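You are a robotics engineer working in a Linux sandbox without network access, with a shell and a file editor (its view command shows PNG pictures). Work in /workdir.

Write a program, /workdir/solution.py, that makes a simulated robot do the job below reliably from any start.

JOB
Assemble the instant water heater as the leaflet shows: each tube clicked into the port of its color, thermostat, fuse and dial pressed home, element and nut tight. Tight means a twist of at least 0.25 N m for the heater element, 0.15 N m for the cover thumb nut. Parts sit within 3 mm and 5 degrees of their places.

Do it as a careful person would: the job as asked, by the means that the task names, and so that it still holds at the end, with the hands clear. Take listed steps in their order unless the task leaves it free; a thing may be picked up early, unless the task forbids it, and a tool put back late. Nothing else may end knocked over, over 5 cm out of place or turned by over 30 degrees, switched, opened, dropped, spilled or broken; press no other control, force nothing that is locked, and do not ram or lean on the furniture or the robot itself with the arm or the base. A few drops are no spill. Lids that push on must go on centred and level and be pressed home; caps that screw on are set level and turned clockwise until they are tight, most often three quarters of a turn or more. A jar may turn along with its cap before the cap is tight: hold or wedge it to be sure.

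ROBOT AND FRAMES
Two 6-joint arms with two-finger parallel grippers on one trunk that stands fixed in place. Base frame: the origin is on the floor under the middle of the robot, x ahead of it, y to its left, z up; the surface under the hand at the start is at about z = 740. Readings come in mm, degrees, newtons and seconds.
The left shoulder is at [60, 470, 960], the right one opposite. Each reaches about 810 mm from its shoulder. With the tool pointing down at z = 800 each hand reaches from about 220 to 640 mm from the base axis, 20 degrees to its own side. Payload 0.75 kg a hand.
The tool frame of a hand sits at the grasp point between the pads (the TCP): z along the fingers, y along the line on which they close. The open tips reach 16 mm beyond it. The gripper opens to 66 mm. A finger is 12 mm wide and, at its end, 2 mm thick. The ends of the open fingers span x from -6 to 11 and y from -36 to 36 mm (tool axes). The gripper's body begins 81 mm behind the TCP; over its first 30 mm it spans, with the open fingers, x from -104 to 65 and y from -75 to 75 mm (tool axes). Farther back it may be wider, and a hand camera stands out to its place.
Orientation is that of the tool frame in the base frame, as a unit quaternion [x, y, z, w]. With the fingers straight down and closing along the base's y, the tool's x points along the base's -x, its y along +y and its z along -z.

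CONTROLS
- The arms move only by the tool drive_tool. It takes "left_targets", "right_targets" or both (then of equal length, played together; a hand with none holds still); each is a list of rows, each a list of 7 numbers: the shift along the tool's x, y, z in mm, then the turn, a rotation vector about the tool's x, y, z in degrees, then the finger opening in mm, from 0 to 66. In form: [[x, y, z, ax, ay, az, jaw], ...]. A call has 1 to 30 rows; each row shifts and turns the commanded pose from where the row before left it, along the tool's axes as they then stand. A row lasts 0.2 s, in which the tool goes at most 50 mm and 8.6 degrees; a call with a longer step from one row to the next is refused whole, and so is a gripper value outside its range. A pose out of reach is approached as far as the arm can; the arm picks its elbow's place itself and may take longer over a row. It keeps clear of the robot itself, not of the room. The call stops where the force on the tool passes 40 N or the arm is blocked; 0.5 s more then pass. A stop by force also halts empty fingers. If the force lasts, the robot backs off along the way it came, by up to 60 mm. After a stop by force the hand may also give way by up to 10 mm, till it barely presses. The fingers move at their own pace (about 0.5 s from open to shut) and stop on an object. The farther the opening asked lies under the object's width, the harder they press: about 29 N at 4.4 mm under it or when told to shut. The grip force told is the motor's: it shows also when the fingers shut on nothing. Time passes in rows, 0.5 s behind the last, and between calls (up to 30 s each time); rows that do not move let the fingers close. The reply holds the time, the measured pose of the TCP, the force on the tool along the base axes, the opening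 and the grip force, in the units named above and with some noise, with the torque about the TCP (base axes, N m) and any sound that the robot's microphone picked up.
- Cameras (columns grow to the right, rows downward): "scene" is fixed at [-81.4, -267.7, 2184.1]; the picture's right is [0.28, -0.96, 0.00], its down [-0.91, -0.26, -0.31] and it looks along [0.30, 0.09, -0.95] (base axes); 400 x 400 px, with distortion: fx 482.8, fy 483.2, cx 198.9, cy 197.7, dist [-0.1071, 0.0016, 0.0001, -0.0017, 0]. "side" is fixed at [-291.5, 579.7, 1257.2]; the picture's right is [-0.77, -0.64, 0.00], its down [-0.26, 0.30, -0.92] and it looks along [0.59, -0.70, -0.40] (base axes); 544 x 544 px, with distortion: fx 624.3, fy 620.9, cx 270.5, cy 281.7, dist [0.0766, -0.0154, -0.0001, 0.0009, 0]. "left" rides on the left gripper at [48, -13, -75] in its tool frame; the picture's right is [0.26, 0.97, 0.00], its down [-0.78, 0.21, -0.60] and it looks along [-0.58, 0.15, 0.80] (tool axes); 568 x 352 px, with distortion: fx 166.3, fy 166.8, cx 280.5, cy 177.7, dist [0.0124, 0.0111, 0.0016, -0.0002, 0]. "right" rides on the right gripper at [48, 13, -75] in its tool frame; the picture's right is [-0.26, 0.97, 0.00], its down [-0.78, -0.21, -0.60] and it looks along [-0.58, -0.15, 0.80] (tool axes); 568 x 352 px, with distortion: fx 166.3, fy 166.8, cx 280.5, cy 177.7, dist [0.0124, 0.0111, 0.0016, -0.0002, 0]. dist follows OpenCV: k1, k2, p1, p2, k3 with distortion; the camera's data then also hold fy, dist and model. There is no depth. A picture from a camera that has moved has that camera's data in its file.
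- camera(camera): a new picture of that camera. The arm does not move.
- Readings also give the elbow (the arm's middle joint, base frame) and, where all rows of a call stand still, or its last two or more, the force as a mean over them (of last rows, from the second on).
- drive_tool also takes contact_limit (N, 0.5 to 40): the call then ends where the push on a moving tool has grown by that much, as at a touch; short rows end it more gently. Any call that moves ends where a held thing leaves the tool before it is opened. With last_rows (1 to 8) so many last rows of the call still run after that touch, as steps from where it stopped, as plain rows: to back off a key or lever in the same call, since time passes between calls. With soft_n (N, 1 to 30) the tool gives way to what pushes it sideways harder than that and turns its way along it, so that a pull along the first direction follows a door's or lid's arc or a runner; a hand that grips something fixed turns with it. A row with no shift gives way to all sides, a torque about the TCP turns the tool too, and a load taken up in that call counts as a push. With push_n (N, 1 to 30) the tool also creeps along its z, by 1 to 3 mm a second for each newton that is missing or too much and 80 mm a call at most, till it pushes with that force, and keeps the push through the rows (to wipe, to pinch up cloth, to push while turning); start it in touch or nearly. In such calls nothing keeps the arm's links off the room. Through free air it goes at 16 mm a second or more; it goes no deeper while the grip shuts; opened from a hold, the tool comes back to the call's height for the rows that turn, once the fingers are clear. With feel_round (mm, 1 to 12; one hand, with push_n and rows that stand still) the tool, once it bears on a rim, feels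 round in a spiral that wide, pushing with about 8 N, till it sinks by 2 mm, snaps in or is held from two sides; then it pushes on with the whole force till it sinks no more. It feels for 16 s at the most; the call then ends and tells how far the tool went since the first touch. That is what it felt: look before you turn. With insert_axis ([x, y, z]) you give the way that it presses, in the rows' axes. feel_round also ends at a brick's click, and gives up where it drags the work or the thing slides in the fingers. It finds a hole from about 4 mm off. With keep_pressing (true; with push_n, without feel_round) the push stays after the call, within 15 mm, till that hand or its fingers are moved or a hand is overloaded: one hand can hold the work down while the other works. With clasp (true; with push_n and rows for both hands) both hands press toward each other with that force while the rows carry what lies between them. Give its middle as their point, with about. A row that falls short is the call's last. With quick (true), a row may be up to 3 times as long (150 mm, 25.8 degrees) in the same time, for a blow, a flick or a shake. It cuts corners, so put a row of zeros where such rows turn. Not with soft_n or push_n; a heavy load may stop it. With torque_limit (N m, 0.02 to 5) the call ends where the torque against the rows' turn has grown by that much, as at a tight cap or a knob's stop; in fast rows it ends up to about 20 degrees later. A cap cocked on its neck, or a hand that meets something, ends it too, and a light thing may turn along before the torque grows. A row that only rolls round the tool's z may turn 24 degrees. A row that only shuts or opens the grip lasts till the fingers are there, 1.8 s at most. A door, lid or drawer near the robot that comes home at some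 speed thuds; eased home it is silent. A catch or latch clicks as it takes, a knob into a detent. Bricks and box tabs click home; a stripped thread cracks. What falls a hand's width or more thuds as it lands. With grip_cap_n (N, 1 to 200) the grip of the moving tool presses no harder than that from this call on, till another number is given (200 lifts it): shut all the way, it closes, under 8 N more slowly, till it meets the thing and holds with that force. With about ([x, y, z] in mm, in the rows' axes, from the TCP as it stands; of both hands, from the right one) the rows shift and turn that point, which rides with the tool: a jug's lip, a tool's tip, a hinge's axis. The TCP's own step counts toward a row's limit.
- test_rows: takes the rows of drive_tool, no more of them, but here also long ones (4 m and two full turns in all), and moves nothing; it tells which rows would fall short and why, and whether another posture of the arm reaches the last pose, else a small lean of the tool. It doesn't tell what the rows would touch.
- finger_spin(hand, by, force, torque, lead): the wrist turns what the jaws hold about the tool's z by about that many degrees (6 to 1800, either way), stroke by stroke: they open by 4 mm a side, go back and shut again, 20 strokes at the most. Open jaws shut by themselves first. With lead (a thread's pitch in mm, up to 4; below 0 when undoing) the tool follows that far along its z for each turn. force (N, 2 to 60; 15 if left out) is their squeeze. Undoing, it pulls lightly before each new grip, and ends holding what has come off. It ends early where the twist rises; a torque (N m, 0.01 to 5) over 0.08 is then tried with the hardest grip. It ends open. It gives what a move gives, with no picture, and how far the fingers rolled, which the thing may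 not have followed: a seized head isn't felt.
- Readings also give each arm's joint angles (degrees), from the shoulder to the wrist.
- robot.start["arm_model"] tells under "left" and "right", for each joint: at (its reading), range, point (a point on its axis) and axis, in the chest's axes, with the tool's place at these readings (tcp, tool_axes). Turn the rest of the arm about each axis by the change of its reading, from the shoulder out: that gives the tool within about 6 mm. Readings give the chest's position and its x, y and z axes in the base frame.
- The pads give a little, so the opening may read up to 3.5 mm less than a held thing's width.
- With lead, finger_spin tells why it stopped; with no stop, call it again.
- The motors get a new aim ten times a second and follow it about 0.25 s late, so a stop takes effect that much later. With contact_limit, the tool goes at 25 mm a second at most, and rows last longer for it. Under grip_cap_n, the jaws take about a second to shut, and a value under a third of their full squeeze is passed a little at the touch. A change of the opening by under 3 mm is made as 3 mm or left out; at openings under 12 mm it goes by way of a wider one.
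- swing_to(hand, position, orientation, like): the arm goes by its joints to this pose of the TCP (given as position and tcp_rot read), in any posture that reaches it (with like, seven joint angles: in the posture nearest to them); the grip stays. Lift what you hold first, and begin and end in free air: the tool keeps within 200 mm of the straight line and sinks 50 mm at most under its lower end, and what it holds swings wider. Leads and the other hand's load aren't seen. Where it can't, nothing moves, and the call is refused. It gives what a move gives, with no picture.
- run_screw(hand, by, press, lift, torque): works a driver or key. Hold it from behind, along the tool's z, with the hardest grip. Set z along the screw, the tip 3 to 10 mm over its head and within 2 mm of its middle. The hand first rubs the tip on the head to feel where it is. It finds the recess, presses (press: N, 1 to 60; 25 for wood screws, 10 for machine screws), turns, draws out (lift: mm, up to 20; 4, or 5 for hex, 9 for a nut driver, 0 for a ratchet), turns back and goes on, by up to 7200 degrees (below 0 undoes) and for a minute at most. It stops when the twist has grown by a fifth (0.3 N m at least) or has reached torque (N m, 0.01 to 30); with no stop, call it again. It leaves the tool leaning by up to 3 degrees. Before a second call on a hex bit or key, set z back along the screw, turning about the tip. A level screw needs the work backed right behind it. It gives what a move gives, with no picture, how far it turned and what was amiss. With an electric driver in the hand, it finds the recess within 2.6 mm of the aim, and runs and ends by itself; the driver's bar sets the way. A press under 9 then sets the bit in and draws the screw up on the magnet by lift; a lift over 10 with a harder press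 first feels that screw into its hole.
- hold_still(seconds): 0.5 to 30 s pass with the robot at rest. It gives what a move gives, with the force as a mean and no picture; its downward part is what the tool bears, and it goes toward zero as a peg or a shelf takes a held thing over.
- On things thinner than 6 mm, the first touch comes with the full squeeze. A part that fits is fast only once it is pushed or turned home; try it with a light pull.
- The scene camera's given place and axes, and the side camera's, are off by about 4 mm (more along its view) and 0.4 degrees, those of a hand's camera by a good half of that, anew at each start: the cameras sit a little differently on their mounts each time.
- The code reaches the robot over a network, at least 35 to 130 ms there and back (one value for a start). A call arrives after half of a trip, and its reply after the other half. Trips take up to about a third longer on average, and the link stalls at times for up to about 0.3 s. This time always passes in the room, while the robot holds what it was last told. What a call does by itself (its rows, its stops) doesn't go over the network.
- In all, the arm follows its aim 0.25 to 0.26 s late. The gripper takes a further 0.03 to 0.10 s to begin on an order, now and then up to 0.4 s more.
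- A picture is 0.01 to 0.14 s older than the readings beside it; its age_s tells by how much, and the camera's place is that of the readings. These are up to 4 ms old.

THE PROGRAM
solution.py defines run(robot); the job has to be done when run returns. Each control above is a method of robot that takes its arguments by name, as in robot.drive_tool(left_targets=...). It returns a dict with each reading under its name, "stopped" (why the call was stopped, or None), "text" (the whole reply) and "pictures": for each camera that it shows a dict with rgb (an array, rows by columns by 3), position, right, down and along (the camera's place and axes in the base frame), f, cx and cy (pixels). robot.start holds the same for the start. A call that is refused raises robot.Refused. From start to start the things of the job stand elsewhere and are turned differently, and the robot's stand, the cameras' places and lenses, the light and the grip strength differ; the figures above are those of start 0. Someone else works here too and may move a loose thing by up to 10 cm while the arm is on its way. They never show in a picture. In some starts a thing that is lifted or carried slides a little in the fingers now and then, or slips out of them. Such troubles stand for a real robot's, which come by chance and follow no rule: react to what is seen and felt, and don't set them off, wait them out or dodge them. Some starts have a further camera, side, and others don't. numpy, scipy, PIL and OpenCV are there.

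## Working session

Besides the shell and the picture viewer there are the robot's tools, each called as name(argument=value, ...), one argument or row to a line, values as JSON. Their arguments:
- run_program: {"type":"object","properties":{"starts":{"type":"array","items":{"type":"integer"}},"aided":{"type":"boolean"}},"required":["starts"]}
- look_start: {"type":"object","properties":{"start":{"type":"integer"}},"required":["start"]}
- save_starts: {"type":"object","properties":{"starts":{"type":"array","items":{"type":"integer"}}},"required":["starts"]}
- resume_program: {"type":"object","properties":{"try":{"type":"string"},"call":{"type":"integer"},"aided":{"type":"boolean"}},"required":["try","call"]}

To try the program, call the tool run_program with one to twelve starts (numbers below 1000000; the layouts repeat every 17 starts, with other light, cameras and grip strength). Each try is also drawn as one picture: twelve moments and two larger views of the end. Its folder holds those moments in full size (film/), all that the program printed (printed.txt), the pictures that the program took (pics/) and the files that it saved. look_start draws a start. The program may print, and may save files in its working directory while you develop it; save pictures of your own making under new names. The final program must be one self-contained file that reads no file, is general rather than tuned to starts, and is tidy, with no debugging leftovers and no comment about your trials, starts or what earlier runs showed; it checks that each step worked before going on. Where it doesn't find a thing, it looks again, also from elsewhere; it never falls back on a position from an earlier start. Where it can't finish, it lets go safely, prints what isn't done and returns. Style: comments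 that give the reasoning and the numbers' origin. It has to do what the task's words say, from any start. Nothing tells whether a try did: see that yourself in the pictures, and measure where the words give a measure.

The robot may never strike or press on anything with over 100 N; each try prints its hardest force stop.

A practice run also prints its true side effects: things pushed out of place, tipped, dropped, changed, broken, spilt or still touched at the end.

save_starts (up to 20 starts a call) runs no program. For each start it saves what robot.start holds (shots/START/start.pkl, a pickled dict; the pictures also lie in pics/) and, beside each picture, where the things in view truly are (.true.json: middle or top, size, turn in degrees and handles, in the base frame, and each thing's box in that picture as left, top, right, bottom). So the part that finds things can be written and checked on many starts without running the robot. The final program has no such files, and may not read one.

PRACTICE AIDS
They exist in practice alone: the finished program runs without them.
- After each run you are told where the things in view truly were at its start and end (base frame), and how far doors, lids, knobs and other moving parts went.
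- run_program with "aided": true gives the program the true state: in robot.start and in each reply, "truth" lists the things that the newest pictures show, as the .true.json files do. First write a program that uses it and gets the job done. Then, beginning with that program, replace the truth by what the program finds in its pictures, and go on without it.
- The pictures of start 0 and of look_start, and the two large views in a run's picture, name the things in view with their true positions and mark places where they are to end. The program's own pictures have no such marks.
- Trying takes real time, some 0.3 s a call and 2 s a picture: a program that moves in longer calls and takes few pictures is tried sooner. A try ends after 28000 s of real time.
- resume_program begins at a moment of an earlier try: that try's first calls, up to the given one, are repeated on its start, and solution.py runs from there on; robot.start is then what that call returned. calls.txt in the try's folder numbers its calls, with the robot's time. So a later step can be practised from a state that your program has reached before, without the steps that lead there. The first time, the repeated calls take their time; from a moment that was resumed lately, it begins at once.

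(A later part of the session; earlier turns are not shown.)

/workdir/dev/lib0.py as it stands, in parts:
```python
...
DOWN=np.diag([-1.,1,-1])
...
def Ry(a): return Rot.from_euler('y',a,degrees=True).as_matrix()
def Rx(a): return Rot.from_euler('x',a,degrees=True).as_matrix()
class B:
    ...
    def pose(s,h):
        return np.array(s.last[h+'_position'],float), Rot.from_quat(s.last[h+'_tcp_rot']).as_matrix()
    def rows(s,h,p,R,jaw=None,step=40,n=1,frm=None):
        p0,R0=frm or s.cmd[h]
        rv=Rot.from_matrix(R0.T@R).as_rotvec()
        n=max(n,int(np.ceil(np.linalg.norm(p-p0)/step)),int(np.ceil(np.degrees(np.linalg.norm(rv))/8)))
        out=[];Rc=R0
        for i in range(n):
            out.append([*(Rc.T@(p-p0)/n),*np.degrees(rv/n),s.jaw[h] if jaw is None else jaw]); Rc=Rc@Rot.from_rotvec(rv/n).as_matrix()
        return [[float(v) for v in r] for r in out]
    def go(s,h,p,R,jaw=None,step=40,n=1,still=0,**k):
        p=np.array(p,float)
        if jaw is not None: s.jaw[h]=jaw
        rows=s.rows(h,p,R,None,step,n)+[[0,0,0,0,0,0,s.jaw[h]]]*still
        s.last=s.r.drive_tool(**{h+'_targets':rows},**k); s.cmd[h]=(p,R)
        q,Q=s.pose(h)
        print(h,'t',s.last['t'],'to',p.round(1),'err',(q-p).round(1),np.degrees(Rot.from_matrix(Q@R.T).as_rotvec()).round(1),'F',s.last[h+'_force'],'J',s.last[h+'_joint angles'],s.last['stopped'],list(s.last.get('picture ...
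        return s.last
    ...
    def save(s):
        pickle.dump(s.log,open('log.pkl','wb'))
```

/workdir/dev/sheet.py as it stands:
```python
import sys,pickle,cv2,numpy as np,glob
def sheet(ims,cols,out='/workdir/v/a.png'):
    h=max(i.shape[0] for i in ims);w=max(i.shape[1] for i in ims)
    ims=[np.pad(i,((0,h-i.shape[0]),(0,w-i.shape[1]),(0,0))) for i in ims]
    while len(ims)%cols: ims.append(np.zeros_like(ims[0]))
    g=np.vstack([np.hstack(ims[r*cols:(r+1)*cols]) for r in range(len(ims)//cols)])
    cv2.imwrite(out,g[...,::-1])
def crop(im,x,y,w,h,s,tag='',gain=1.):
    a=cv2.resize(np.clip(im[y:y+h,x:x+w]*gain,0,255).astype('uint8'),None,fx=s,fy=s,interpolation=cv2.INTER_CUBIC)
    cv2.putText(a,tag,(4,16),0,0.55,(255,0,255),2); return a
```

```bash
cd /workdir/dev; cat > fit0.py <<'E'
import numpy as np, cv2, pickle
from scipy.spatial.transform import Rotation as Rot
from scipy.optimize import least_squares
def T_(R=np.eye(3),p=(0,0,0)):
    T=np.eye(4);T[:3,:3]=R;T[:3,3]=p;return T
def inv(T): return T_(T[:3,:3].T,-T[:3,:3].T@T[:3,3])
def ap(T,P): return np.asarray(P,float)@T[:3,:3].T+T[:3,3]
def ex(d): return T_(Rot.from_rotvec(d[3:]).as_matrix(),d[:3])
def Rz(a): return Rot.from_euler('z',a,degrees=True).as_matrix()
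class Shot:
    def __init__(s,p):
        s.rgb=p['rgb'].astype(np.float32); s.f=np.array([p['f'],p.get('fy',p['f'])]); s.c=np.array([p['cx'],p['cy']]); s.d=np.array(p.get('dist',[0]*5),float)
        s.T=T_(Rot.from_matrix(np.array([p['right'],p['down'],p['along']]).T).as_matrix(),p['position'])
    def project(s,P):
        x=P[...,0]/P[...,2];y=P[...,1]/P[...,2];k1,k2,p1,p2,k3=s.d;r=x*x+y*y;g=1+r*(k1+r*(k2+r*k3))
        return np.stack([x*g+2*p1*x*y+p2*(r+2*x*x),y*g+p1*(r+2*y*y)+2*p2*x*y],-1)*s.f+s.c
    def rays(s,uv):
        K=np.array([[s.f[0],0,s.c[0]],[0,s.f[1],s.c[1]],[0,0,1]])
        n=cv2.undistortPointsIter(np.array(uv,float).reshape(-1,1,2),K,s.d,None,None,(1,30,0)).reshape(-1,2)
        return np.c_[n,np.ones(len(n))]
    def sample(s,uv):
        uv=uv.astype(np.float32);sh=uv.shape[:-1]
        uv=uv.reshape(sh[0],-1,2)
        return cv2.remap(s.rgb,uv[...,0],uv[...,1],cv2.INTER_CUBIC,borderMode=cv2.BORDER_REPLICATE).reshape(*sh,3)
    def edges(s,uv,n,rng):
        t=np.c_[-n[:,1],n[:,0]];o=np.arange(-rng-1,rng+1.01,.5)
        g=uv[:,None,None]+o[None,:,None,None]*n[:,None,None]+np.array([-.7,0,.7])[None,None,:,None]*t[:,None,None]
        pr=s.sample(g).mean(2); m=np.linalg.norm(pr[:,2:]-pr[:,:-2],axis=2); o=o[1:-1]
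        pk=(m[:,1:-1]>=m[:,:-2])&(m[:,1:-1]>m[:,2:])
        sc=m[:,1:-1]*pk*np.exp(-.5*(o[1:-1]/rng)**2*2)
        j=sc.argmax(1)+1;i=np.arange(len(j));a,b,c=m[i,j-1],m[i,j],m[i,j+1]
        d=o[j]+.5*np.clip(.5*(a-c)/(a-2*b+c-1e-6),-1,1)
        return d,b*pk[i,j-1]
def circle(x,y,z,r,n=40):
    a=np.arange(n)*2*np.pi/n
    return np.c_[x+r*np.cos(a),y+r*np.sin(a),np.full(n,z)],np.c_[-np.sin(a),np.cos(a),0*a]
def line(p,q,n=20):
    p,q=np.array(p,float),np.array(q,float);u=(np.arange(n)+.5)/n
    return p+u[:,None]*(q-p),np.tile((q-p)/np.linalg.norm(q-p),(n,1))
def sil(x,y,r,z0,z1,eye,n=8):
    d=eye[:2]-[x,y];D=np.linalg.norm(d);a0=np.arctan2(d[1],d[0]);da=np.arccos(min(r/D,1))
    o=[line((x+r*np.cos(a),y+r*np.sin(a),z0),(x+r*np.cos(a),y+r*np.sin(a),z1),n) for a in(a0-da,a0+da)]
    return np.vstack([k[0] for k in o]),np.vstack([k[1] for k in o])
def hidden(P,eye,cyl,grow=0.):
    h=np.zeros(len(P),bool);D=eye-P
    for x,y,r,z0,z1 in cyl:
        t0=np.clip((z0-P[:,2])/D[:,2],0,1);t1=np.clip((z1-P[:,2])/D[:,2],0,1)
        q=P[:,:2]-[x,y];t=np.clip(-(q*D[:,:2]).sum(1)/(D[:,:2]**2).sum(1),t0,t1)
        h|=(t1>t0+1e-3)&(np.linalg.norm(q+t[:,None]*D[:,:2],axis=1)<r-.05+np.where(np.linalg.norm(q,axis=1)>r+.5,grow,0))
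    return h
def ba(shots,Ts,model,g0,free,masks=None,rngs=(5,4,3,2,2,1.5),prior=None,fixT=False,minE=10):
    """Ts: object->camera; model(g,eye)->(P,tan,cyl)"""
    g=dict(g0);Ts=list(Ts)
    for rng in rngs:
        obs=[]
        for k,(s,T) in enumerate(zip(shots,Ts)):
            eye=inv(T)[:3,3];P,t,cyl=model(g,eye);Pc=ap(T,P);uv=s.project(Pc);u2=s.project(ap(T,P+.1*t))-uv
            n=np.c_[-u2[:,1],u2[:,0]];n/=np.linalg.norm(n,axis=1)[:,None]
            H,W=s.rgb.shape[:2]
            ok=(Pc[:,2]>10)&(uv[:,0]>4)&(uv[:,0]<W-5)&(uv[:,1]>4)&(uv[:,1]<H-5)&~hidden(P,eye,cyl,1.)
            if masks is not None: ok[ok]=~masks[k][uv[ok,1].astype(int),uv[ok,0].astype(int)]
            i=np.where(ok)[0];d,m=s.edges(uv[i],n[i],rng);q=m>minE
            obs.append((eye,i[q],uv[i][q]+d[q,None]*n[i][q],n[i][q]))
        nT=0 if fixT else 6*len(Ts)
        def res(x):
            gg=dict(g,**dict(zip(free,x[nT:])));r=[]
            for k,(s,T,(eye,i,e,n)) in enumerate(zip(shots,Ts,obs)):
                P=model(gg,eye)[0][i];r.append(((s.project(ap(T if fixT else T@ex(x[6*k:6*k+6]),P))-e)*n).sum(1))
            if prior: r.append(np.array(prior(gg,[T@ex(x[6*k:6*k+6]) for k,T in enumerate(Ts)] if not fixT else Ts)))
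            return np.concatenate(r)
        x=np.r_[np.zeros(nT),[g[k] for k in free]]
        for it in range(3):
            r=res(x);J=np.array([(res(x+1e-4*e)-r)/1e-4 for e in np.eye(len(x))]).T
            w=1/(1+(r/(rng/5))**2)
            if prior: w[-len(prior(g,Ts)):]=1
            x=x-np.linalg.solve(J.T@(w[:,None]*J)+1e-4*np.eye(len(x)),J.T@(w*r))
        if not fixT: Ts=[T@ex(x[6*k:6*k+6]) for k,T in enumerate(Ts)]
        g.update(zip(free,x[nT:]))
    r=res(x);print('n',len(r),'mad',np.median(abs(r)).round(3))
    return Ts,g
def draw(s,T,model,g,sc=3,box=None,gain=1):
    eye=inv(T)[:3,3];P,t,cyl=model(g,eye);uv=s.project(ap(T,P[~hidden(P,eye,cyl)]))
    im=cv2.resize(np.clip(s.rgb*gain,0,255).astype('uint8'),None,fx=sc,fy=sc,interpolation=cv2.INTER_CUBIC)
    for u in (uv+.5)*sc-.5:
        if np.all(abs(u)<1e4): cv2.circle(im,tuple((u*16).astype(int).tolist()),14,(0,255,0),-1,cv2.LINE_AA,4)
    if box is not None: x,y,w,h=box; im=np.pad(im,((100*sc,100*sc),(100*sc,100*sc),(0,0)))[(y+100)*sc:(y+100+h)*sc,(x+100)*sc:(x+100+w)*sc]
    return im
def rect(s,T,z,x0,x1,y0,y1,k=6):
    X,Y=np.meshgrid(np.arange(x0*k,x1*k)/k,np.arange(y1*k,y0*k,-1)/k)
    return np.clip(s.sample(s.project(ap(T,np.stack([X,Y,0*X+z],-1)))),0,255).astype('uint8')
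def fingermask(shots):
    a=np.max([s.rgb.max(2) for s in shots],0)<75
    a=cv2.morphologyEx(a.astype('uint8'),cv2.MORPH_OPEN,np.ones((3,3)))
    return cv2.dilate(a,np.ones((9,9)))>0
E
cat > ba_case.py <<'E'
from fit0 import *
from sheet import *
L=pickle.load(open('../runs/003_start0/log.pkl','rb'))
S=[Shot(L[i][2]['pictures']['right']) for i in range(1,10)]
D=np.array([[15.5,12.5,-0.4,-0.2,4.2,-3.7],[9.8,10.9,0.4,0.1,3.4,-3.7],[7.6,8.4,0.6,0.9,4.6,-4.],[1.5,6.1,0.4,0.1,3.7,-3.9],[5.6,1.6,-3.9,0.4,5.7,-4.1],[9.3,12.1,0.3,-0.4,3.3,-3.7],[14.,13.1,-3.5,-3.5,4.,-4.],[14.5,12.,-3.3,-1.6,3.5,-3.9],[14.7,9.,5.9,0.3,3.6,-4.3]])
C=T_(Rz(16),(368,-94,890))
def P(i,x,y):
    k=i-1; return ((x-512*(k%3))/1.6+130-0.19,(y-416*(k//3))/1.6-0.19)
obs={'blue':[(1,247,40),(3,1372,18),(4,357,570),(5,810,663),(7,55,878),(9,1308,984)],
'white':[(1,296,141),(2,806,84),(3,1330,161),(4,266,632),(5,722,652),(6,1317,502),(7,192,866)],
'red':[(2,857,183),(3,1307,252),(4,196,682),(5,625,641),(6,1367,600)],
'hole':[(1,168,139),(2,636,84),(5,829,526),(6,1146,500),(7,138,1035),(8,644,957),(9,1221,1062)],
'stud':[(1,215,238),(2,695,217),(3,1184,182),(4,149,542),(5,705,522),(6,1204,633),(7,220,1076),(8,742,958),(9,1274,1174)],
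'fuse':[(1,231,265),(2,728,259),(3,1166,225),(4,76,544),(6,1236,673),(7,304,1061),(8,837,986)],
'th':[(1,266,240),(2,773,226),(3,1227,232),(4,139,605),(5,618,528),(6,1282,642),(7,310,994),(8,847,886),(9,1320,1146)],
'c++':[(3,1318,284),(6,1407,622),(2,897,204)],'c+-':[(1,233,301),(2,731,301),(3,1137,270),(6,1242,717),(8,894,1022),(9,1281,1198),(4,-1,551)],'c--':[(1,72,131),(7,152,1101),(8,610,1052),(9,1124,1059)],'c-+':[(4,421,556),(9,1304,894)]}
names=list(obs);X0=np.array([[-55,48,10],[0,48,10],[55,48,10],[-45,-20,0],[10,-18,49],[55,-42,2],[55,-3,3],[85,65,0],[85,-65,0],[-85,-65,0],[-85,65,0.]])
T0=[inv(s.T)@C for s in S]
def res(x):
    r=[];X=x[54:].reshape(-1,3)
    for j,n in enumerate(names):
        for q in obs[n]:
            k=q[0]-1;r+=list(S[k].project(ap(T0[k]@ex(x[6*k:6*k+6]),X[j]))-P(*q))
    return np.r_[r,5*(X[7:]-X0[7:]).ravel()]
o=least_squares(res,np.r_[np.zeros(54),X0.ravel()],loss='soft_l1');x=o.x;X=x[54:].reshape(-1,3);print(np.median(abs(o.fun)),dict(zip(names,X.round(1).tolist())))
Ts=[T0[k]@ex(x[6*k:6*k+6]) for k in range(9)]
def model(g,eye):
    o=[];cyl=[]
    for k in 'bwr':
        o+=[circle(g[k+'x'],g['py'],g['ph'],g['pr']),circle(g[k+'x'],g['py'],g['ph'],g['pi'],24),circle(g[k+'x'],g['py'],0,g['pr'])];cyl.append((g[k+'x'],g['py'],g['pr'],0,g['ph']))
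    o+=[circle(g['hx'],g['hy'],g['hz'],g['hr'])]
    o+=[sil(g['sx'],g['sy'],g['sr'],3,35,eye),circle(g['sx'],g['sy'],g['sh'],g['s2'],16)];cyl.append((g['sx'],g['sy'],g['sr'],0,38))
    c=[(85,g['w'],0),(85,-g['w'],0),(-85,-g['w'],0),(-85,g['w'],0)]
    o+=[line(c[i],c[(i+1)%4],40) for i in range(4)]
    return np.vstack([k[0] for k in o]),np.vstack([k[1] for k in o]),cyl
g=dict(bx=X[0,0],wx=X[1,0],rx=X[2,0],py=X[:3,1].mean(),ph=X[:3,2].mean(),pr=12.5,pi=7,hx=X[3,0],hy=X[3,1],hz=0,hr=13.5,sx=X[4,0],sy=X[4,1],sr=4,s2=3,sh=X[4,2],w=65)
m=fingermask(S)
Ts,g=ba(S,Ts,model,g,list(g),[m]*9,rngs=(4,3,3,2,2,1.5))
print({k:round(float(v),2) for k,v in g.items()})
for s,T in zip(S,Ts):
    E=C@inv(T); print((E[:3,3]-s.T[:3,3]).round(1),np.degrees(Rot.from_matrix(E[:3,:3]@s.T[:3,:3].T).as_rotvec()).round(1))
pickle.dump((Ts,g),open('case_ba.pkl','wb'))
sheet([draw(S[k],Ts[k],model,g,3,(130,0,260,200)) for k in(0,3,4,6)],2)
E
python3 ba_case.py
```

```text
0.23129227691986642 {'blue': [-54.6, 48.2, 9.2], 'white': [-0.5, 47.3, 8.6], 'red': [54.8, 48.8, 7.2], 'hole': [-47.5, -19.3, -1.8], 'stud': [5.6, -18.7, 54.9], 'fuse': [50.4, -43.1, 2.1], 'th': [51.4, -5.1, -0.8], 'c++': [85.0, 65.0, -0.0], 'c+-': [85.0, -65.0, 0.0], 'c--': [-85.0, -65.0, -0.0], 'c-+': [-85.0, 65.0, 0.0]}
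n 2867 mad 0.116
{'bx': -54.33, 'wx': 0.0, 'rx': 54.43, 'py': 47.42, 'ph': 11.42, 'pr': 11.83, 'pi': 6.53, 'hx': -46.24, 'hy': -19.15, 'hz': -0.21, 'hr': 13.05, 'sx': 5.94, 'sy': -19.85, 'sr': 3.84, 's2': 3.1, 'sh': 56.53, 'w': 65.31}
[-0.1  5.2 13.4] [ 2.7  1.  -5. ]
[ 0.4  4.8 13.9] [ 2.8  1.1 -5.1]
[-5.3  3.4 12.1] [ 2.7  1.2 -5. ]
[-8.3 -1.3 10.6] [ 2.4  1.4 -5.1]
[-6.5 -6.2 10. ] [ 2.1  1.5 -5.2]
[-0.   4.9 13.9] [ 2.8  1.1 -5.1]
[ 5.6  1.5 14.2] [ 2.3  0.7 -5.2]
[ 5.8  1.4 14.3] [ 2.6  0.5 -5.4]
[ 0.4  5.6 13.4] [ 2.4  1.1 -5.4]
```

View /workdir/v/a.png

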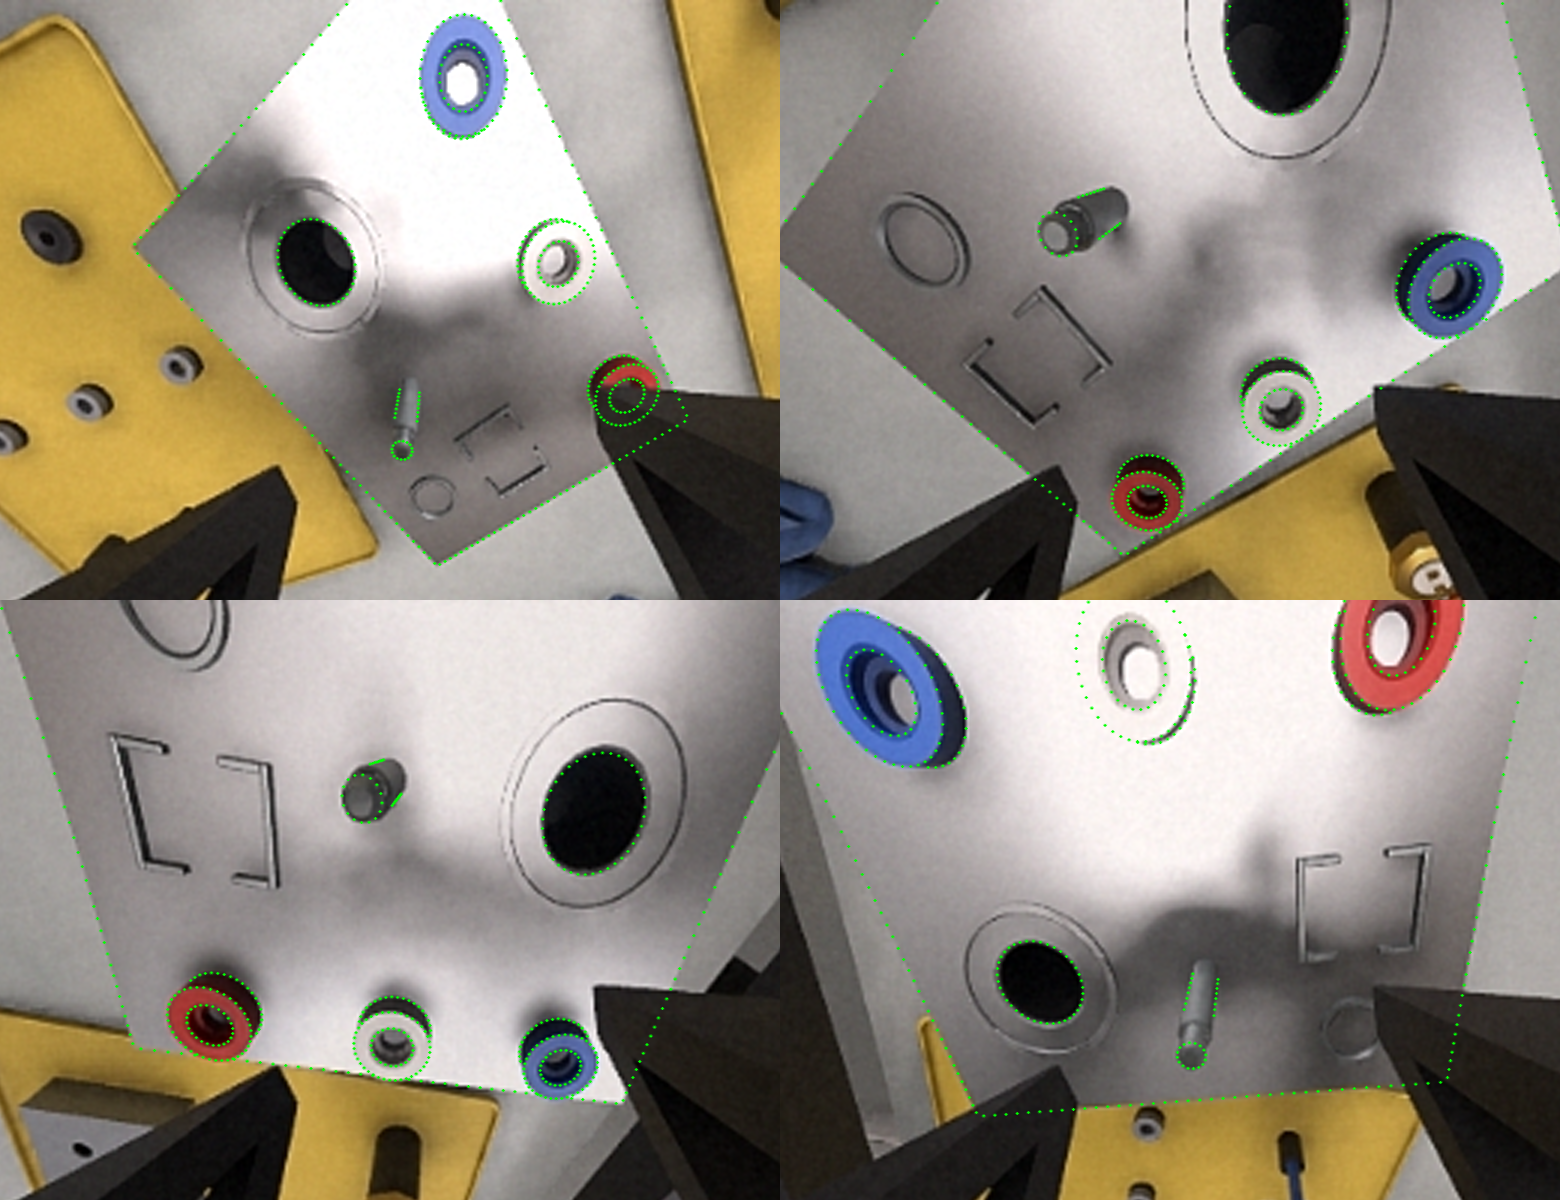

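```bash
cd /workdir; cat > dev/kin0.py <<'E'
class Kin:
    def __init__(s,start,h):
        m=start['arm_model'][h];k=[0,1,3,4,5,6]
        c=np.array(start['chest position'])
        s.q0=np.array(m['at'])[k];s.pt=np.array(m['point'])[k]+c;s.ax=np.array(m['axis'])[k];s.ax/=np.linalg.norm(s.ax,axis=1)[:,None]
        s.rng=np.array(m['range'])[k]
        s.p0=np.array(m['tcp'])+c;s.R0=Rot.from_matrix(np.array(m['tool_axes']).T).as_matrix()
    def fk(s,q):
        R=np.eye(3);t=np.zeros(3);A=[];P=[]
        for a,p,d in zip(s.ax,s.pt,np.radians(q-s.q0)):
            A.append(R@a);P.append(R@p+t);Q=Rot.from_rotvec(a*d).as_matrix();t=t+R@(p-Q@p);R=R@Q
        p=R@s.p0+t;A=np.array(A)
        J=np.vstack([np.cross(A,p-np.array(P)).T*np.pi/180,A.T])
        return p,R@s.R0,J
    def ik(s,p,R,q):
        q=np.array(q,float)
        for i in range(60):
            a,B,J=s.fk(q);e=np.r_[p-a,np.degrees(Rot.from_matrix(R@B.T).as_rotvec())]
            if abs(e).max()<1e-4:break
            d=np.linalg.solve(J.T@J+1e-4*np.eye(6),J.T@e);q+=d/max(1,abs(d).max()/15)
        return q
def joints(r,h): return np.array(r[h+'_joint angles'])[[0,1,3,4,5,6]]
E
cat dev/lib0.py dev/kin0.py > solution.py; cat >> solution.py <<'E'
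def run(robot):
    b=B(robot)
    T={}
    for t in robot.start['truth']: T[t['name']]=np.array(t['centre'])
    b.go('left',[300,250,1000],DOWN)
    h='right';K=Kin(robot.start,h)
    c=T['instant heater case']
    b.go(h,[c[0]+20,c[1],1000],DOWN)
    b.go(h,[c[0]+20,c[1],975],DOWN,still=2)
    q0=K.ik(*b.cmd[h],joints(b.last,h))
    rec=[]
    seq=list(np.arange(0,2.01,.2))+list(np.arange(1.8,-2.01,-.2))+list(np.arange(-1.8,0.01,.2))+[2,-2,2,2.1,2.2,2.25,2.3,2.35,2.4]
    for i,d in enumerate(seq):
        q=q0+d*np.array([1,1,-1,1,1,1]);p,R,_=K.fk(q)
        b.last=robot.drive_tool(right_targets=b.rows(h,p,R));b.cmd[h]=(p,R)
        pic=robot.camera(camera=h) if i%2==0 else None
        rec.append((q,b.last,pic))
    pickle.dump((robot.start,rec),open('fric.pkl','wb'))
    # other postures
    for yaw,tilt,roll,off in [(0,0,0,(0,0,1020)),(45,25,0,(30,30,990)),(45,40,0,(50,50,990)),(45,-20,0,(-30,-30,990)),(45,0,25,(0,0,990)),(45,0,-25,(0,0,990)),(0,0,0,(0,0,1080)),(0,25,0,(0,-100,1000)),(90,30,0,(0,-100,960)),(90,0,0,(-50,-160,960)),(90,0,0,(80,-160,960)),(0,0,0,(-120,0,960))]:
        R=Rz(yaw)@Ry(-tilt)@Rx(roll)@DOWN
        b.go(h,[b.cmd[h][0][0],b.cmd[h][0][1],max(1000,off[2])],b.cmd[h][1])
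        b.go(h,[c[0]+off[0],c[1]+off[1],max(1000,off[2])],R)
        r=b.go(h,[c[0]+off[0],c[1]+off[1],off[2]],R,still=2); b.pic(h,'post'); b.log[-1][2]['move']=r
    b.go(h,[300,-250,1000],DOWN)
    R=Rz(16)@DOWN;d=Rz(16)@[0,1,0]
    b.go(h,c*[1,1,0]-110*d+[0,0,1000],R,jaw=0)
    b.go(h,c*[1,1,0]-110*d+[0,0,860],R,jaw=0)
    for k in range(8):
        r=b.go(h,b.cmd[h][0]+10*d,R,step=5,still=2)
    b.go(h,b.cmd[h][0]-50*d,R)
    b.go(h,b.cmd[h][0]+[0,0,100],R)
    b.pic('scene')
    b.save()
E
```

```text
(no output)
```

run_program(
  starts=[0],
  aided=true,
)

```text
start 0: the program ran to its end; ended at 113 s after 140 calls; force stops 0; side effects: none; picture: runs/004_start0/film.png
truly, at the start (base frame, mm): instant heater case middle [368.0, -94.0, 839.0], turned 16.0 degrees; heater gasket middle [275.0, 240.0, 748.0], turned -79.0 degrees; port collet middle [355.0, -264.0, 751.0], turned -90.0 degrees; port collet middle [355.0, -334.0, 751.0], turned -90.0 degrees; port collet middle [355.0, -404.0, 751.0], turned -90.0 degrees; wiring cover middle [475.0, 209.0, 768.0], turned -79.0 degrees; heater element middle [308.0, 103.0, 790.0], turned -79.0 degrees; thermostat middle [294.0, 172.0, 766.0], turned -79.0 degrees; thermal fuse middle [348.0, 254.0, 752.0], turned -79.0 degrees; cover thumb nut middle [275.0, -284.0, 750.0], turned -90.0 degrees; thermostat dial middle [275.0, -384.0, 751.0], turned -90.0 degrees; blue inlet tube middle [455.0, -264.0, 794.0], turned -90.0 degrees; white vent tube middle [455.0, -334.0, 794.0], turned -90.0 degrees; red outlet tube middle [455.0, -404.0, 794.0], turned -90.0 degrees; tube tray middle [375.0, -334.0, 757.0], turned -90.0 degrees; heater tray middle [392.0, 192.0, 778.0], turned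 -79.0 degrees
truly, at the end (base frame, mm): instant heater case middle [372.0, -86.0, 839.0], turned 17.0 degrees; heater gasket middle [275.0, 240.0, 748.0], turned -79.0 degrees; port collet middle [355.0, -264.0, 751.0], turned -90.0 degrees; port collet middle [355.0, -334.0, 751.0], turned -90.0 degrees; port collet middle [355.0, -404.0, 751.0], turned -90.0 degrees; wiring cover middle [475.0, 209.0, 768.0], turned -79.0 degrees; heater element middle [308.0, 103.0, 790.0], turned -79.0 degrees; thermostat middle [294.0, 172.0, 766.0], turned -79.0 degrees; thermal fuse middle [348.0, 254.0, 752.0], turned -79.0 degrees; cover thumb nut middle [275.0, -284.0, 750.0], turned -90.0 degrees; thermostat dial middle [275.0, -384.0, 751.0], turned -90.0 degrees; blue inlet tube middle [455.0, -264.0, 794.0], turned -90.0 degrees; white vent tube middle [455.0, -334.0, 794.0], turned -90.0 degrees; red outlet tube middle [455.0, -404.0, 794.0], turned -90.0 degrees; tube tray middle [375.0, -334.0, 757.0], turned -90.0 degrees; heater tray middle [392.0, 192.0, 778.0], turned -79.0 degrees
[-0.1 -0.7 -0.2] F [1.0, 1.4, 4.0] J [29.3, 18.3, 0.0, 83.6, -0.5, 77.6, -60.4] None []
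right t 91.5 to [ 448. -254. 1000.] err [ -0.7  -0.4 -12.5] [-1.1  1.1 -0.2] F [-1.8, -0.2, -4.7] J [29.3, 18.4, 0.0, 79.1, -0.5, 84.0, -60.5] None []
right t 94.6 to [ 248.  -94. 1000.] err [ 1.8 -4.4 -3.7] [-1.1 -0.5  0. ] F [-2.8, -7.7, -3.1] J [63.4, 12.5, 0.0, 85.9, -0.9, 82.3, 63.5] None []
right t 95.8 to [248. -94. 960.] err [ 3.  -0.8  2.2] [-0.2 -1.  -0.1] F [1.0, 1.1, 3.3] J [63.4, 13.9, 0.0, 90.6, -0.9, 75.3, 63.7] None []
right t 97.4 to [ 300. -250. 1000.] err [ 1.2  2.4 -1.3] [-0.7 -0.6 -0.2] F [5.3, 6.8, 1.7] J [43.2, -4.5, 0.0, 107.1, -0.9, 77.5, 43.6] None []
right t 98.6 to [ 398.3 -199.7 1000. ] err [-3.4 -2.7 -1.9] [-0.8 -0.1 -0.4] F [-9.8, -6.8, -4.1] J [39.0, 14.5, 0.0, 82.8, -0.7, 83.2, 23.4] None []
right t 100.0 to [ 398.3 -199.7  860. ] err [2.3 1.1 4.4] [-0.2 -0.7  0.1] F [1.0, 0.5, 3.5] J [38.8, 23.2, 0.0, 96.3, -0.7, 60.1, 23.0] None []
right t 101.4 to [ 395.6 -190.1  860. ] err [ 0.5 -5.5 -0.6] [-0.7 -0.1 -0.2] F [-7.0, -8.1, 0.0] J [39.5, 23.9, 0.0, 96.3, -0.7, 60.2, 24.0] None []
right t 102.8 to [ 392.8 -180.5  860. ] err [ 1.6 -5.6 -0.3] [-0.7 -0.1 -0.2] F [-8.3, -7.4, -0.8] J [40.6, 24.6, 0.0, 95.0, -0.7, 60.8, 25.1] None []
right t 104.2 to [ 390.1 -170.9  860. ] err [ 1.3 -5.6 -0.7] [-0.8 -0.1 -0.2] F [-8.0, -8.0, 0.2] J [41.8, 25.4, 0.0, 93.8, -0.7, 61.3, 26.3] None []
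right t 105.5 to [ 387.3 -161.3  860. ] err [  5.3 -13.7  -0.2] [-1.4  0.  -0.7] F [-10.3, -14.7, 4.1] J [42.0, 26.0, 0.0, 92.7, -1.1, 62.3, 27.2] None []
right t 106.9 to [ 384.5 -151.7  860. ] err [  8.8 -22.7   1.6] [-2.1  0.2 -0.8] F [-14.6, -22.6, 7.7] J [42.2, 26.3, 0.0, 91.8, -1.6, 63.4, 27.8] None []
right t 108.3 to [ 381.8 -142.1  860. ] err [ 14.1 -28.2   3.5] [-2.4  0.  -1.3] F [-15.0, -26.6, 10.8] J [42.5, 27.0, 0.0, 90.3, -2.0, 64.4, 28.7] None []
right t 109.7 to [ 379.  -132.5  860. ] err [ 19.8 -33.2   5.3] [-2.6 -0.3 -2.1] F [-13.8, -29.3, 13.2] J [42.8, 27.7, 0.0, 88.7, -2.2, 65.2, 29.8] None []
right t 111.1 to [ 376.3 -122.8  860. ] err [ 24.9 -40.9   5.7] [-3.1 -0.2 -2.8] F [-13.8, -32.5, 14.3] J [42.9, 28.4, 0.0, 87.3, -2.5, 66.3, 30.8] None []
right t 112.1 to [ 390.1 -170.9  860. ] err [ 3.2  1.3 -2.9] [-0.6 -0.3 -0.5] F [10.1, 9.5, -0.3] J [42.3, 26.5, 0.0, 92.5, -0.8, 61.3, 27.2] None []
right t 113.3 to [ 390.1 -170.9  960. ] err [ -0.8  -3.8 -11.4] [-1.7  0.9 -0.4] F [-0.4, -0.2, -5.7] J [42.2, 19.9, 0.0, 84.4, -0.7, 77.6, 26.7] None []
```

```bash
cd /workdir/dev; cat > an1.py <<'E'
from fit0 import *
exec(open('kin0.py').read())
np.set_printoptions(suppress=True,linewidth=200,precision=2)
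st,rec=pickle.load(open('../runs/004_start0/fric.pkl','rb'))
h='right';K=Kin(st,h)
X=[];Y=[]
for q,r,pic in rec:
    qm=joints(r,h);p=np.array(r[h+'_position']);R=Rot.from_quat(r[h+'_tcp_rot']).as_matrix()
    q2=K.ik(p,R,qm);J=K.fk(qm)[2]
    tau=(J[:3].T*180/np.pi/1000)@r[h+'_force']+J[3:].T@r[h+'_wrist_torque']
    print((q-rec[0][0])[0].round(2),q2-rec[0][0],'|',q-q2,'|',tau, '|', abs(q2-qm).max().round(2))
    X.append(q-q2);Y.append(tau)
X=np.array(X);Y=np.array(Y)
for j in range(6): print(j,np.polyfit(X[:,j],Y[:,j],1))
E
python3 an1.py
```

```text
0.0 [-0.03  0.51 -1.16 -0.56  0.77 -0.24] | [ 0.03 -0.51  1.16  0.56 -0.77  0.24] | [ 0.01 -1.87 -1.61  0.03 -0.35 -0.05] | 0.09
0.2 [-0.04  0.44 -0.92 -0.49  0.51  0.1 ] | [ 0.24 -0.24  0.72  0.69 -0.31  0.1 ] | [-0.25 -1.89 -1.57 -0.07 -0.31 -0.1 ] | 0.09
0.4 [ 0.14  0.43 -0.82 -0.49  0.42  0.39] | [ 0.26 -0.03  0.42  0.89 -0.02  0.01] | [-0.28 -1.39 -0.38 -0.22  0.37 -0.11] | 0.18
0.6 [ 0.41  0.72 -0.96 -0.37  0.68  0.66] | [ 0.19 -0.12  0.36  0.97 -0.08 -0.06] | [ 0.15 -0.07  1.59 -0.02  1.38 -0.09] | 0.07
0.8 [ 0.58  1.05 -0.98 -0.23  1.09  0.82] | [ 0.22 -0.25  0.18  1.03 -0.29 -0.02] | [-0.15  1.    3.06 -0.17  2.15 -0.09] | 0.05
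1.0 [ 0.72  1.12 -0.97  0.2   1.22  1.06] | [ 0.28 -0.12 -0.03  0.8  -0.22 -0.06] | [-0.22  0.7   2.92 -0.23  2.18 -0.13] | 0.07
1.2 [ 0.9   1.18 -1.01  0.29  1.27  1.34] | [ 0.3   0.02 -0.19  0.91 -0.07 -0.14] | [-0.6   0.74  3.1  -0.38  2.35 -0.13] | 0.09
1.4 [ 1.06  1.56 -1.13  0.66  1.47  1.37] | [ 0.34 -0.16 -0.27  0.74 -0.07  0.03] | [-0.39  1.25  3.74 -0.29  2.58 -0.11] | 0.08
1.6 [ 1.32  1.53 -1.15  0.67  1.51  1.63] | [ 0.28  0.07 -0.45  0.93  0.09 -0.03] | [-0.42  0.81  3.15 -0.34  2.42 -0.14] | 0.1
1.8 [ 1.33  1.91 -1.54  1.2   1.96  1.62] | [ 0.47 -0.11 -0.26  0.6  -0.16  0.18] | [-0.12  1.31  3.86 -0.13  2.71  0.05] | 0.16
2.0 [ 1.69  1.89 -1.57  1.12  1.93  1.76] | [ 0.31  0.11 -0.43  0.88  0.07  0.24] | [-0.31  0.66  2.98 -0.25  2.35 -0.07] | 0.12
1.8 [ 1.71  1.93 -1.65  1.12  1.97  1.78] | [ 0.09 -0.13 -0.15  0.68 -0.17  0.02] | [ 0.05  0.7   2.86 -0.06  2.2   0.  ] | 0.1
1.6 [ 1.71  2.02 -1.77  0.8   2.03  1.79] | [-0.11 -0.42  0.17  0.8  -0.43 -0.19] | [ 0.01  0.37  1.8   0.05  1.4  -0.03] | 0.08
1.4 [ 1.72  2.04 -1.79  0.78  1.87  1.8 ] | [-0.32 -0.64  0.39  0.62 -0.47 -0.4 ] | [ 0.05  0.45  0.1   0.09 -0.09  0.12] | 0.09
1.2 [ 1.59  1.96 -1.68  0.69  1.77  1.56] | [-0.39 -0.76  0.48  0.51 -0.57 -0.36] | [0.37 0.13 0.98 0.23 0.85 0.08] | 0.08
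1.0 [ 1.44  1.99 -1.42  0.47  1.01  1.3 ] | [-0.44 -0.99  0.42  0.53 -0.01 -0.3 ] | [ 0.29 -0.89 -3.31  0.23 -2.43  0.09] | 0.09
0.8 [ 1.14  1.94 -1.28  0.39  1.02  1.  ] | [-0.34 -1.14  0.48  0.41 -0.22 -0.2 ] | [ 0.1   0.43 -0.71  0.19 -0.96  0.11] | 0.12
0.6 [ 1.01  1.91 -1.26  0.05  0.89  0.78] | [-0.41 -1.31  0.66  0.55 -0.29 -0.18] | [ 0.37 -0.76 -2.69  0.26 -1.94  0.08] | 0.09
0.4 [ 0.75  1.9  -1.24  0.04  0.88  0.64] | [-0.35 -1.5   0.84  0.36 -0.48 -0.24] | [ 0.29 -0.8  -2.7   0.27 -2.02  0.12] | 0.08
0.2 [ 0.62  1.88 -1.03 -0.21  0.63  0.4 ] | [-0.42 -1.68  0.83  0.41 -0.43 -0.2 ] | [-0.12 -0.4  -3.45  0.07 -2.85  0.13] | 0.17
0.0 [ 0.33  1.89 -1.11 -0.47  0.64  0.01] | [-0.33 -1.89  1.11  0.47 -0.64 -0.01] | [ 0.57 -0.76 -3.3   0.35 -2.49  0.07] | 0.1
-0.2 [ 0.28  1.57 -0.84 -0.9   0.31 -0.01] | [-0.48 -1.77  1.04  0.7  -0.51 -0.19] | [ 0.05 -0.74 -4.16  0.04 -3.23 -0.05] | 0.06
-0.4 [-0.03  1.42 -0.66 -0.99  0.21  0.03] | [-0.37 -1.82  1.06  0.59 -0.61 -0.43] | [ 0.42 -0.83 -4.18  0.2  -3.25  0.07] | 0.11
-0.6 [-0.19  1.25 -0.5  -1.08  0.13 -0.12] | [-0.41 -1.85  1.1   0.48 -0.73 -0.48] | [ 0.07 -1.12 -4.48  0.11 -3.31  0.11] | 0.11
-0.8 [-0.25  0.91 -0.06 -1.53 -0.52 -0.38] | [-0.55 -1.71  0.86  0.73 -0.28 -0.42] | [ 0.29 -0.21 -4.03  0.21 -3.38  0.14] | 0.11
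-1.0 [-0.52  0.86  0.01 -1.53 -0.54 -0.53] | [-0.48 -1.86  0.99  0.53 -0.46 -0.47] | [ 0.27 -0.23 -3.72  0.16 -3.17  0.14] | 0.1
-1.2 [-0.81  0.58  0.17 -1.61 -0.5  -0.93] | [-0.39 -1.78  1.03  0.41 -0.7  -0.27] | [ 0.53 -0.67 -4.29  0.25 -3.35  0.12] | 0.06
-1.4 [-0.94  0.24  0.59 -2.04 -0.98 -1.02] | [-0.46 -1.64  0.81  0.64 -0.42 -0.38] | [-0.02 -0.55 -4.21  0.05 -3.33  0.09] | 0.1
-1.6 [-1.24  0.08  0.67 -2.05 -1.07 -1.32] | [-0.36 -1.68  0.93  0.45 -0.53 -0.28] | [ 0.68 -0.73 -4.12  0.33 -3.25  0.12] | 0.11
-1.8 [-1.42 -0.19  1.   -2.13 -1.2  -1.61] | [-0.38 -1.61  0.8   0.33 -0.6  -0.19] | [ 0.58 -1.25 -4.52  0.29 -3.24  0.11] | 0.09
-2.0 [-1.64 -0.53  1.37 -2.4  -1.81 -1.91] | [-0.36 -1.47  0.63  0.4  -0.19 -0.09] | [ 0.12 -0.89 -4.26  0.09 -3.18  0.13] | 0.15
-1.8 [-1.67 -0.57  1.47 -2.38 -1.53 -1.82] | [-0.13 -1.23  0.33  0.58 -0.27  0.02] | [-0.1   0.67 -0.58 -0.15 -0.95 -0.09] | 0.05
-1.6 [-1.74 -0.66  1.59 -2.29 -1.32 -1.68] | [ 0.14 -0.94  0.01  0.69 -0.28  0.08] | [ 0.04  1.66  2.18  0.    0.96 -0.04] | 0.14
-1.4 [-1.65 -0.67  1.58 -2.13 -1.31 -1.6 ] | [ 0.25 -0.73 -0.18  0.73 -0.09  0.2 ] | [-0.47  1.4   1.85 -0.25  0.86 -0.04] | 0.09
-1.2 [-1.43 -0.67  1.52 -2.05 -1.17 -1.27] | [ 0.23 -0.53 -0.32  0.85 -0.03  0.07] | [-0.38  1.77  2.52 -0.18  1.18 -0.09] | 0.07
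-1.0 [-1.21 -0.68  1.37 -1.96 -0.91 -1.07] | [ 0.21 -0.32 -0.37  0.96 -0.09  0.07] | [-0.34  1.77  3.71 -0.18  2.24 -0.13] | 0.06
-0.8 [-1.07 -0.61  0.97 -1.79 -0.43 -0.84] | [ 0.27 -0.19 -0.17  0.99 -0.37  0.04] | [-0.4   1.18  3.18 -0.19  2.19 -0.08] | 0.04
-0.6 [-0.89 -0.4   0.75 -1.54 -0.35 -0.56] | [ 0.29 -0.2  -0.15  0.94 -0.25 -0.04] | [-0.61  1.56  4.26 -0.31  2.84 -0.07] | 0.09
-0.4 [-0.65 -0.43  0.76 -1.38 -0.33 -0.33] | [ 0.25  0.03 -0.36  0.98 -0.07 -0.07] | [-0.7   1.3   3.56 -0.33  2.39 -0.1 ] | 0.05
-0.2 [-0.53  0.05  0.35 -0.94  0.15 -0.13] | [ 0.33 -0.25 -0.15  0.74 -0.35 -0.07] | [-0.32  1.9   4.43 -0.24  2.83 -0.12] | 0.11
0.0 [-0.28  0.16  0.11 -0.94  0.28  0.12] | [ 0.28 -0.16 -0.11  0.94 -0.28 -0.12] | [-0.39 -0.04  2.01 -0.29  1.88 -0.1 ] | 0.06
2.0 [ 1.93  2.21 -1.83  1.08  2.12  2.12] | [ 0.07 -0.21 -0.17  0.92 -0.12 -0.12] | [-0.02  1.74  4.41 -0.19  2.95 -0.13] | 0.17
-2.0 [-1.78 -0.4   1.2  -2.56 -1.76 -1.69] | [-0.22 -1.6   0.8   0.56 -0.24 -0.31] | [ 0.08 -0.58 -4.07  0.06 -3.19  0.07] | 0.12
2.0 [ 2.    2.03 -1.54  0.99  1.93  2.07] | [-0.   -0.03 -0.46  1.01  0.07 -0.07] | [ 0.24  1.7   4.5  -0.05  3.06 -0.11] | 0.12
2.1 [ 1.95  2.15 -1.62  1.09  2.12  2.02] | [ 0.15 -0.05 -0.48  1.01 -0.02  0.08] | [-0.    1.02  3.84 -0.1   2.9  -0.08] | 0.13
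2.2 [ 2.01  2.31 -1.77  1.11  2.27  2.19] | [ 0.19 -0.11 -0.43  1.09 -0.07  0.01] | [-0.65  1.43  4.2  -0.39  2.97 -0.1 ] | 0.06
2.25 [ 2.04  2.28 -1.74  1.19  2.18  2.22] | [ 0.21 -0.03 -0.51  1.06  0.07  0.03] | [ 0.15  1.19  4.14 -0.12  2.99 -0.11] | 0.13
2.3 [ 2.04  2.31 -1.83  1.19  2.24  2.22] | [ 0.26 -0.01 -0.47  1.11  0.06  0.08] | [-0.13  0.65  3.44 -0.16  2.65 -0.11] | 0.13
2.35 [ 2.11  2.35 -1.85  1.19  2.23  2.29] | [ 0.24  0.   -0.5   1.16  0.12  0.06] | [-0.5   1.22  3.77 -0.31  2.76 -0.1 ] | 0.09
2.4 [ 2.19  2.76 -2.36  1.48  2.7   2.37] | [ 0.21 -0.36 -0.04  0.92 -0.3   0.03] | [ 0.02  1.6   4.19 -0.19  2.84 -0.13] | 0.14
0 [-0.82 -0.06]
1 [0.92 0.97]
2 [-5.62  1.83]
3 [-0.73  0.49]
4 [6.78 2.03]
5 [-0.36 -0.05]
```

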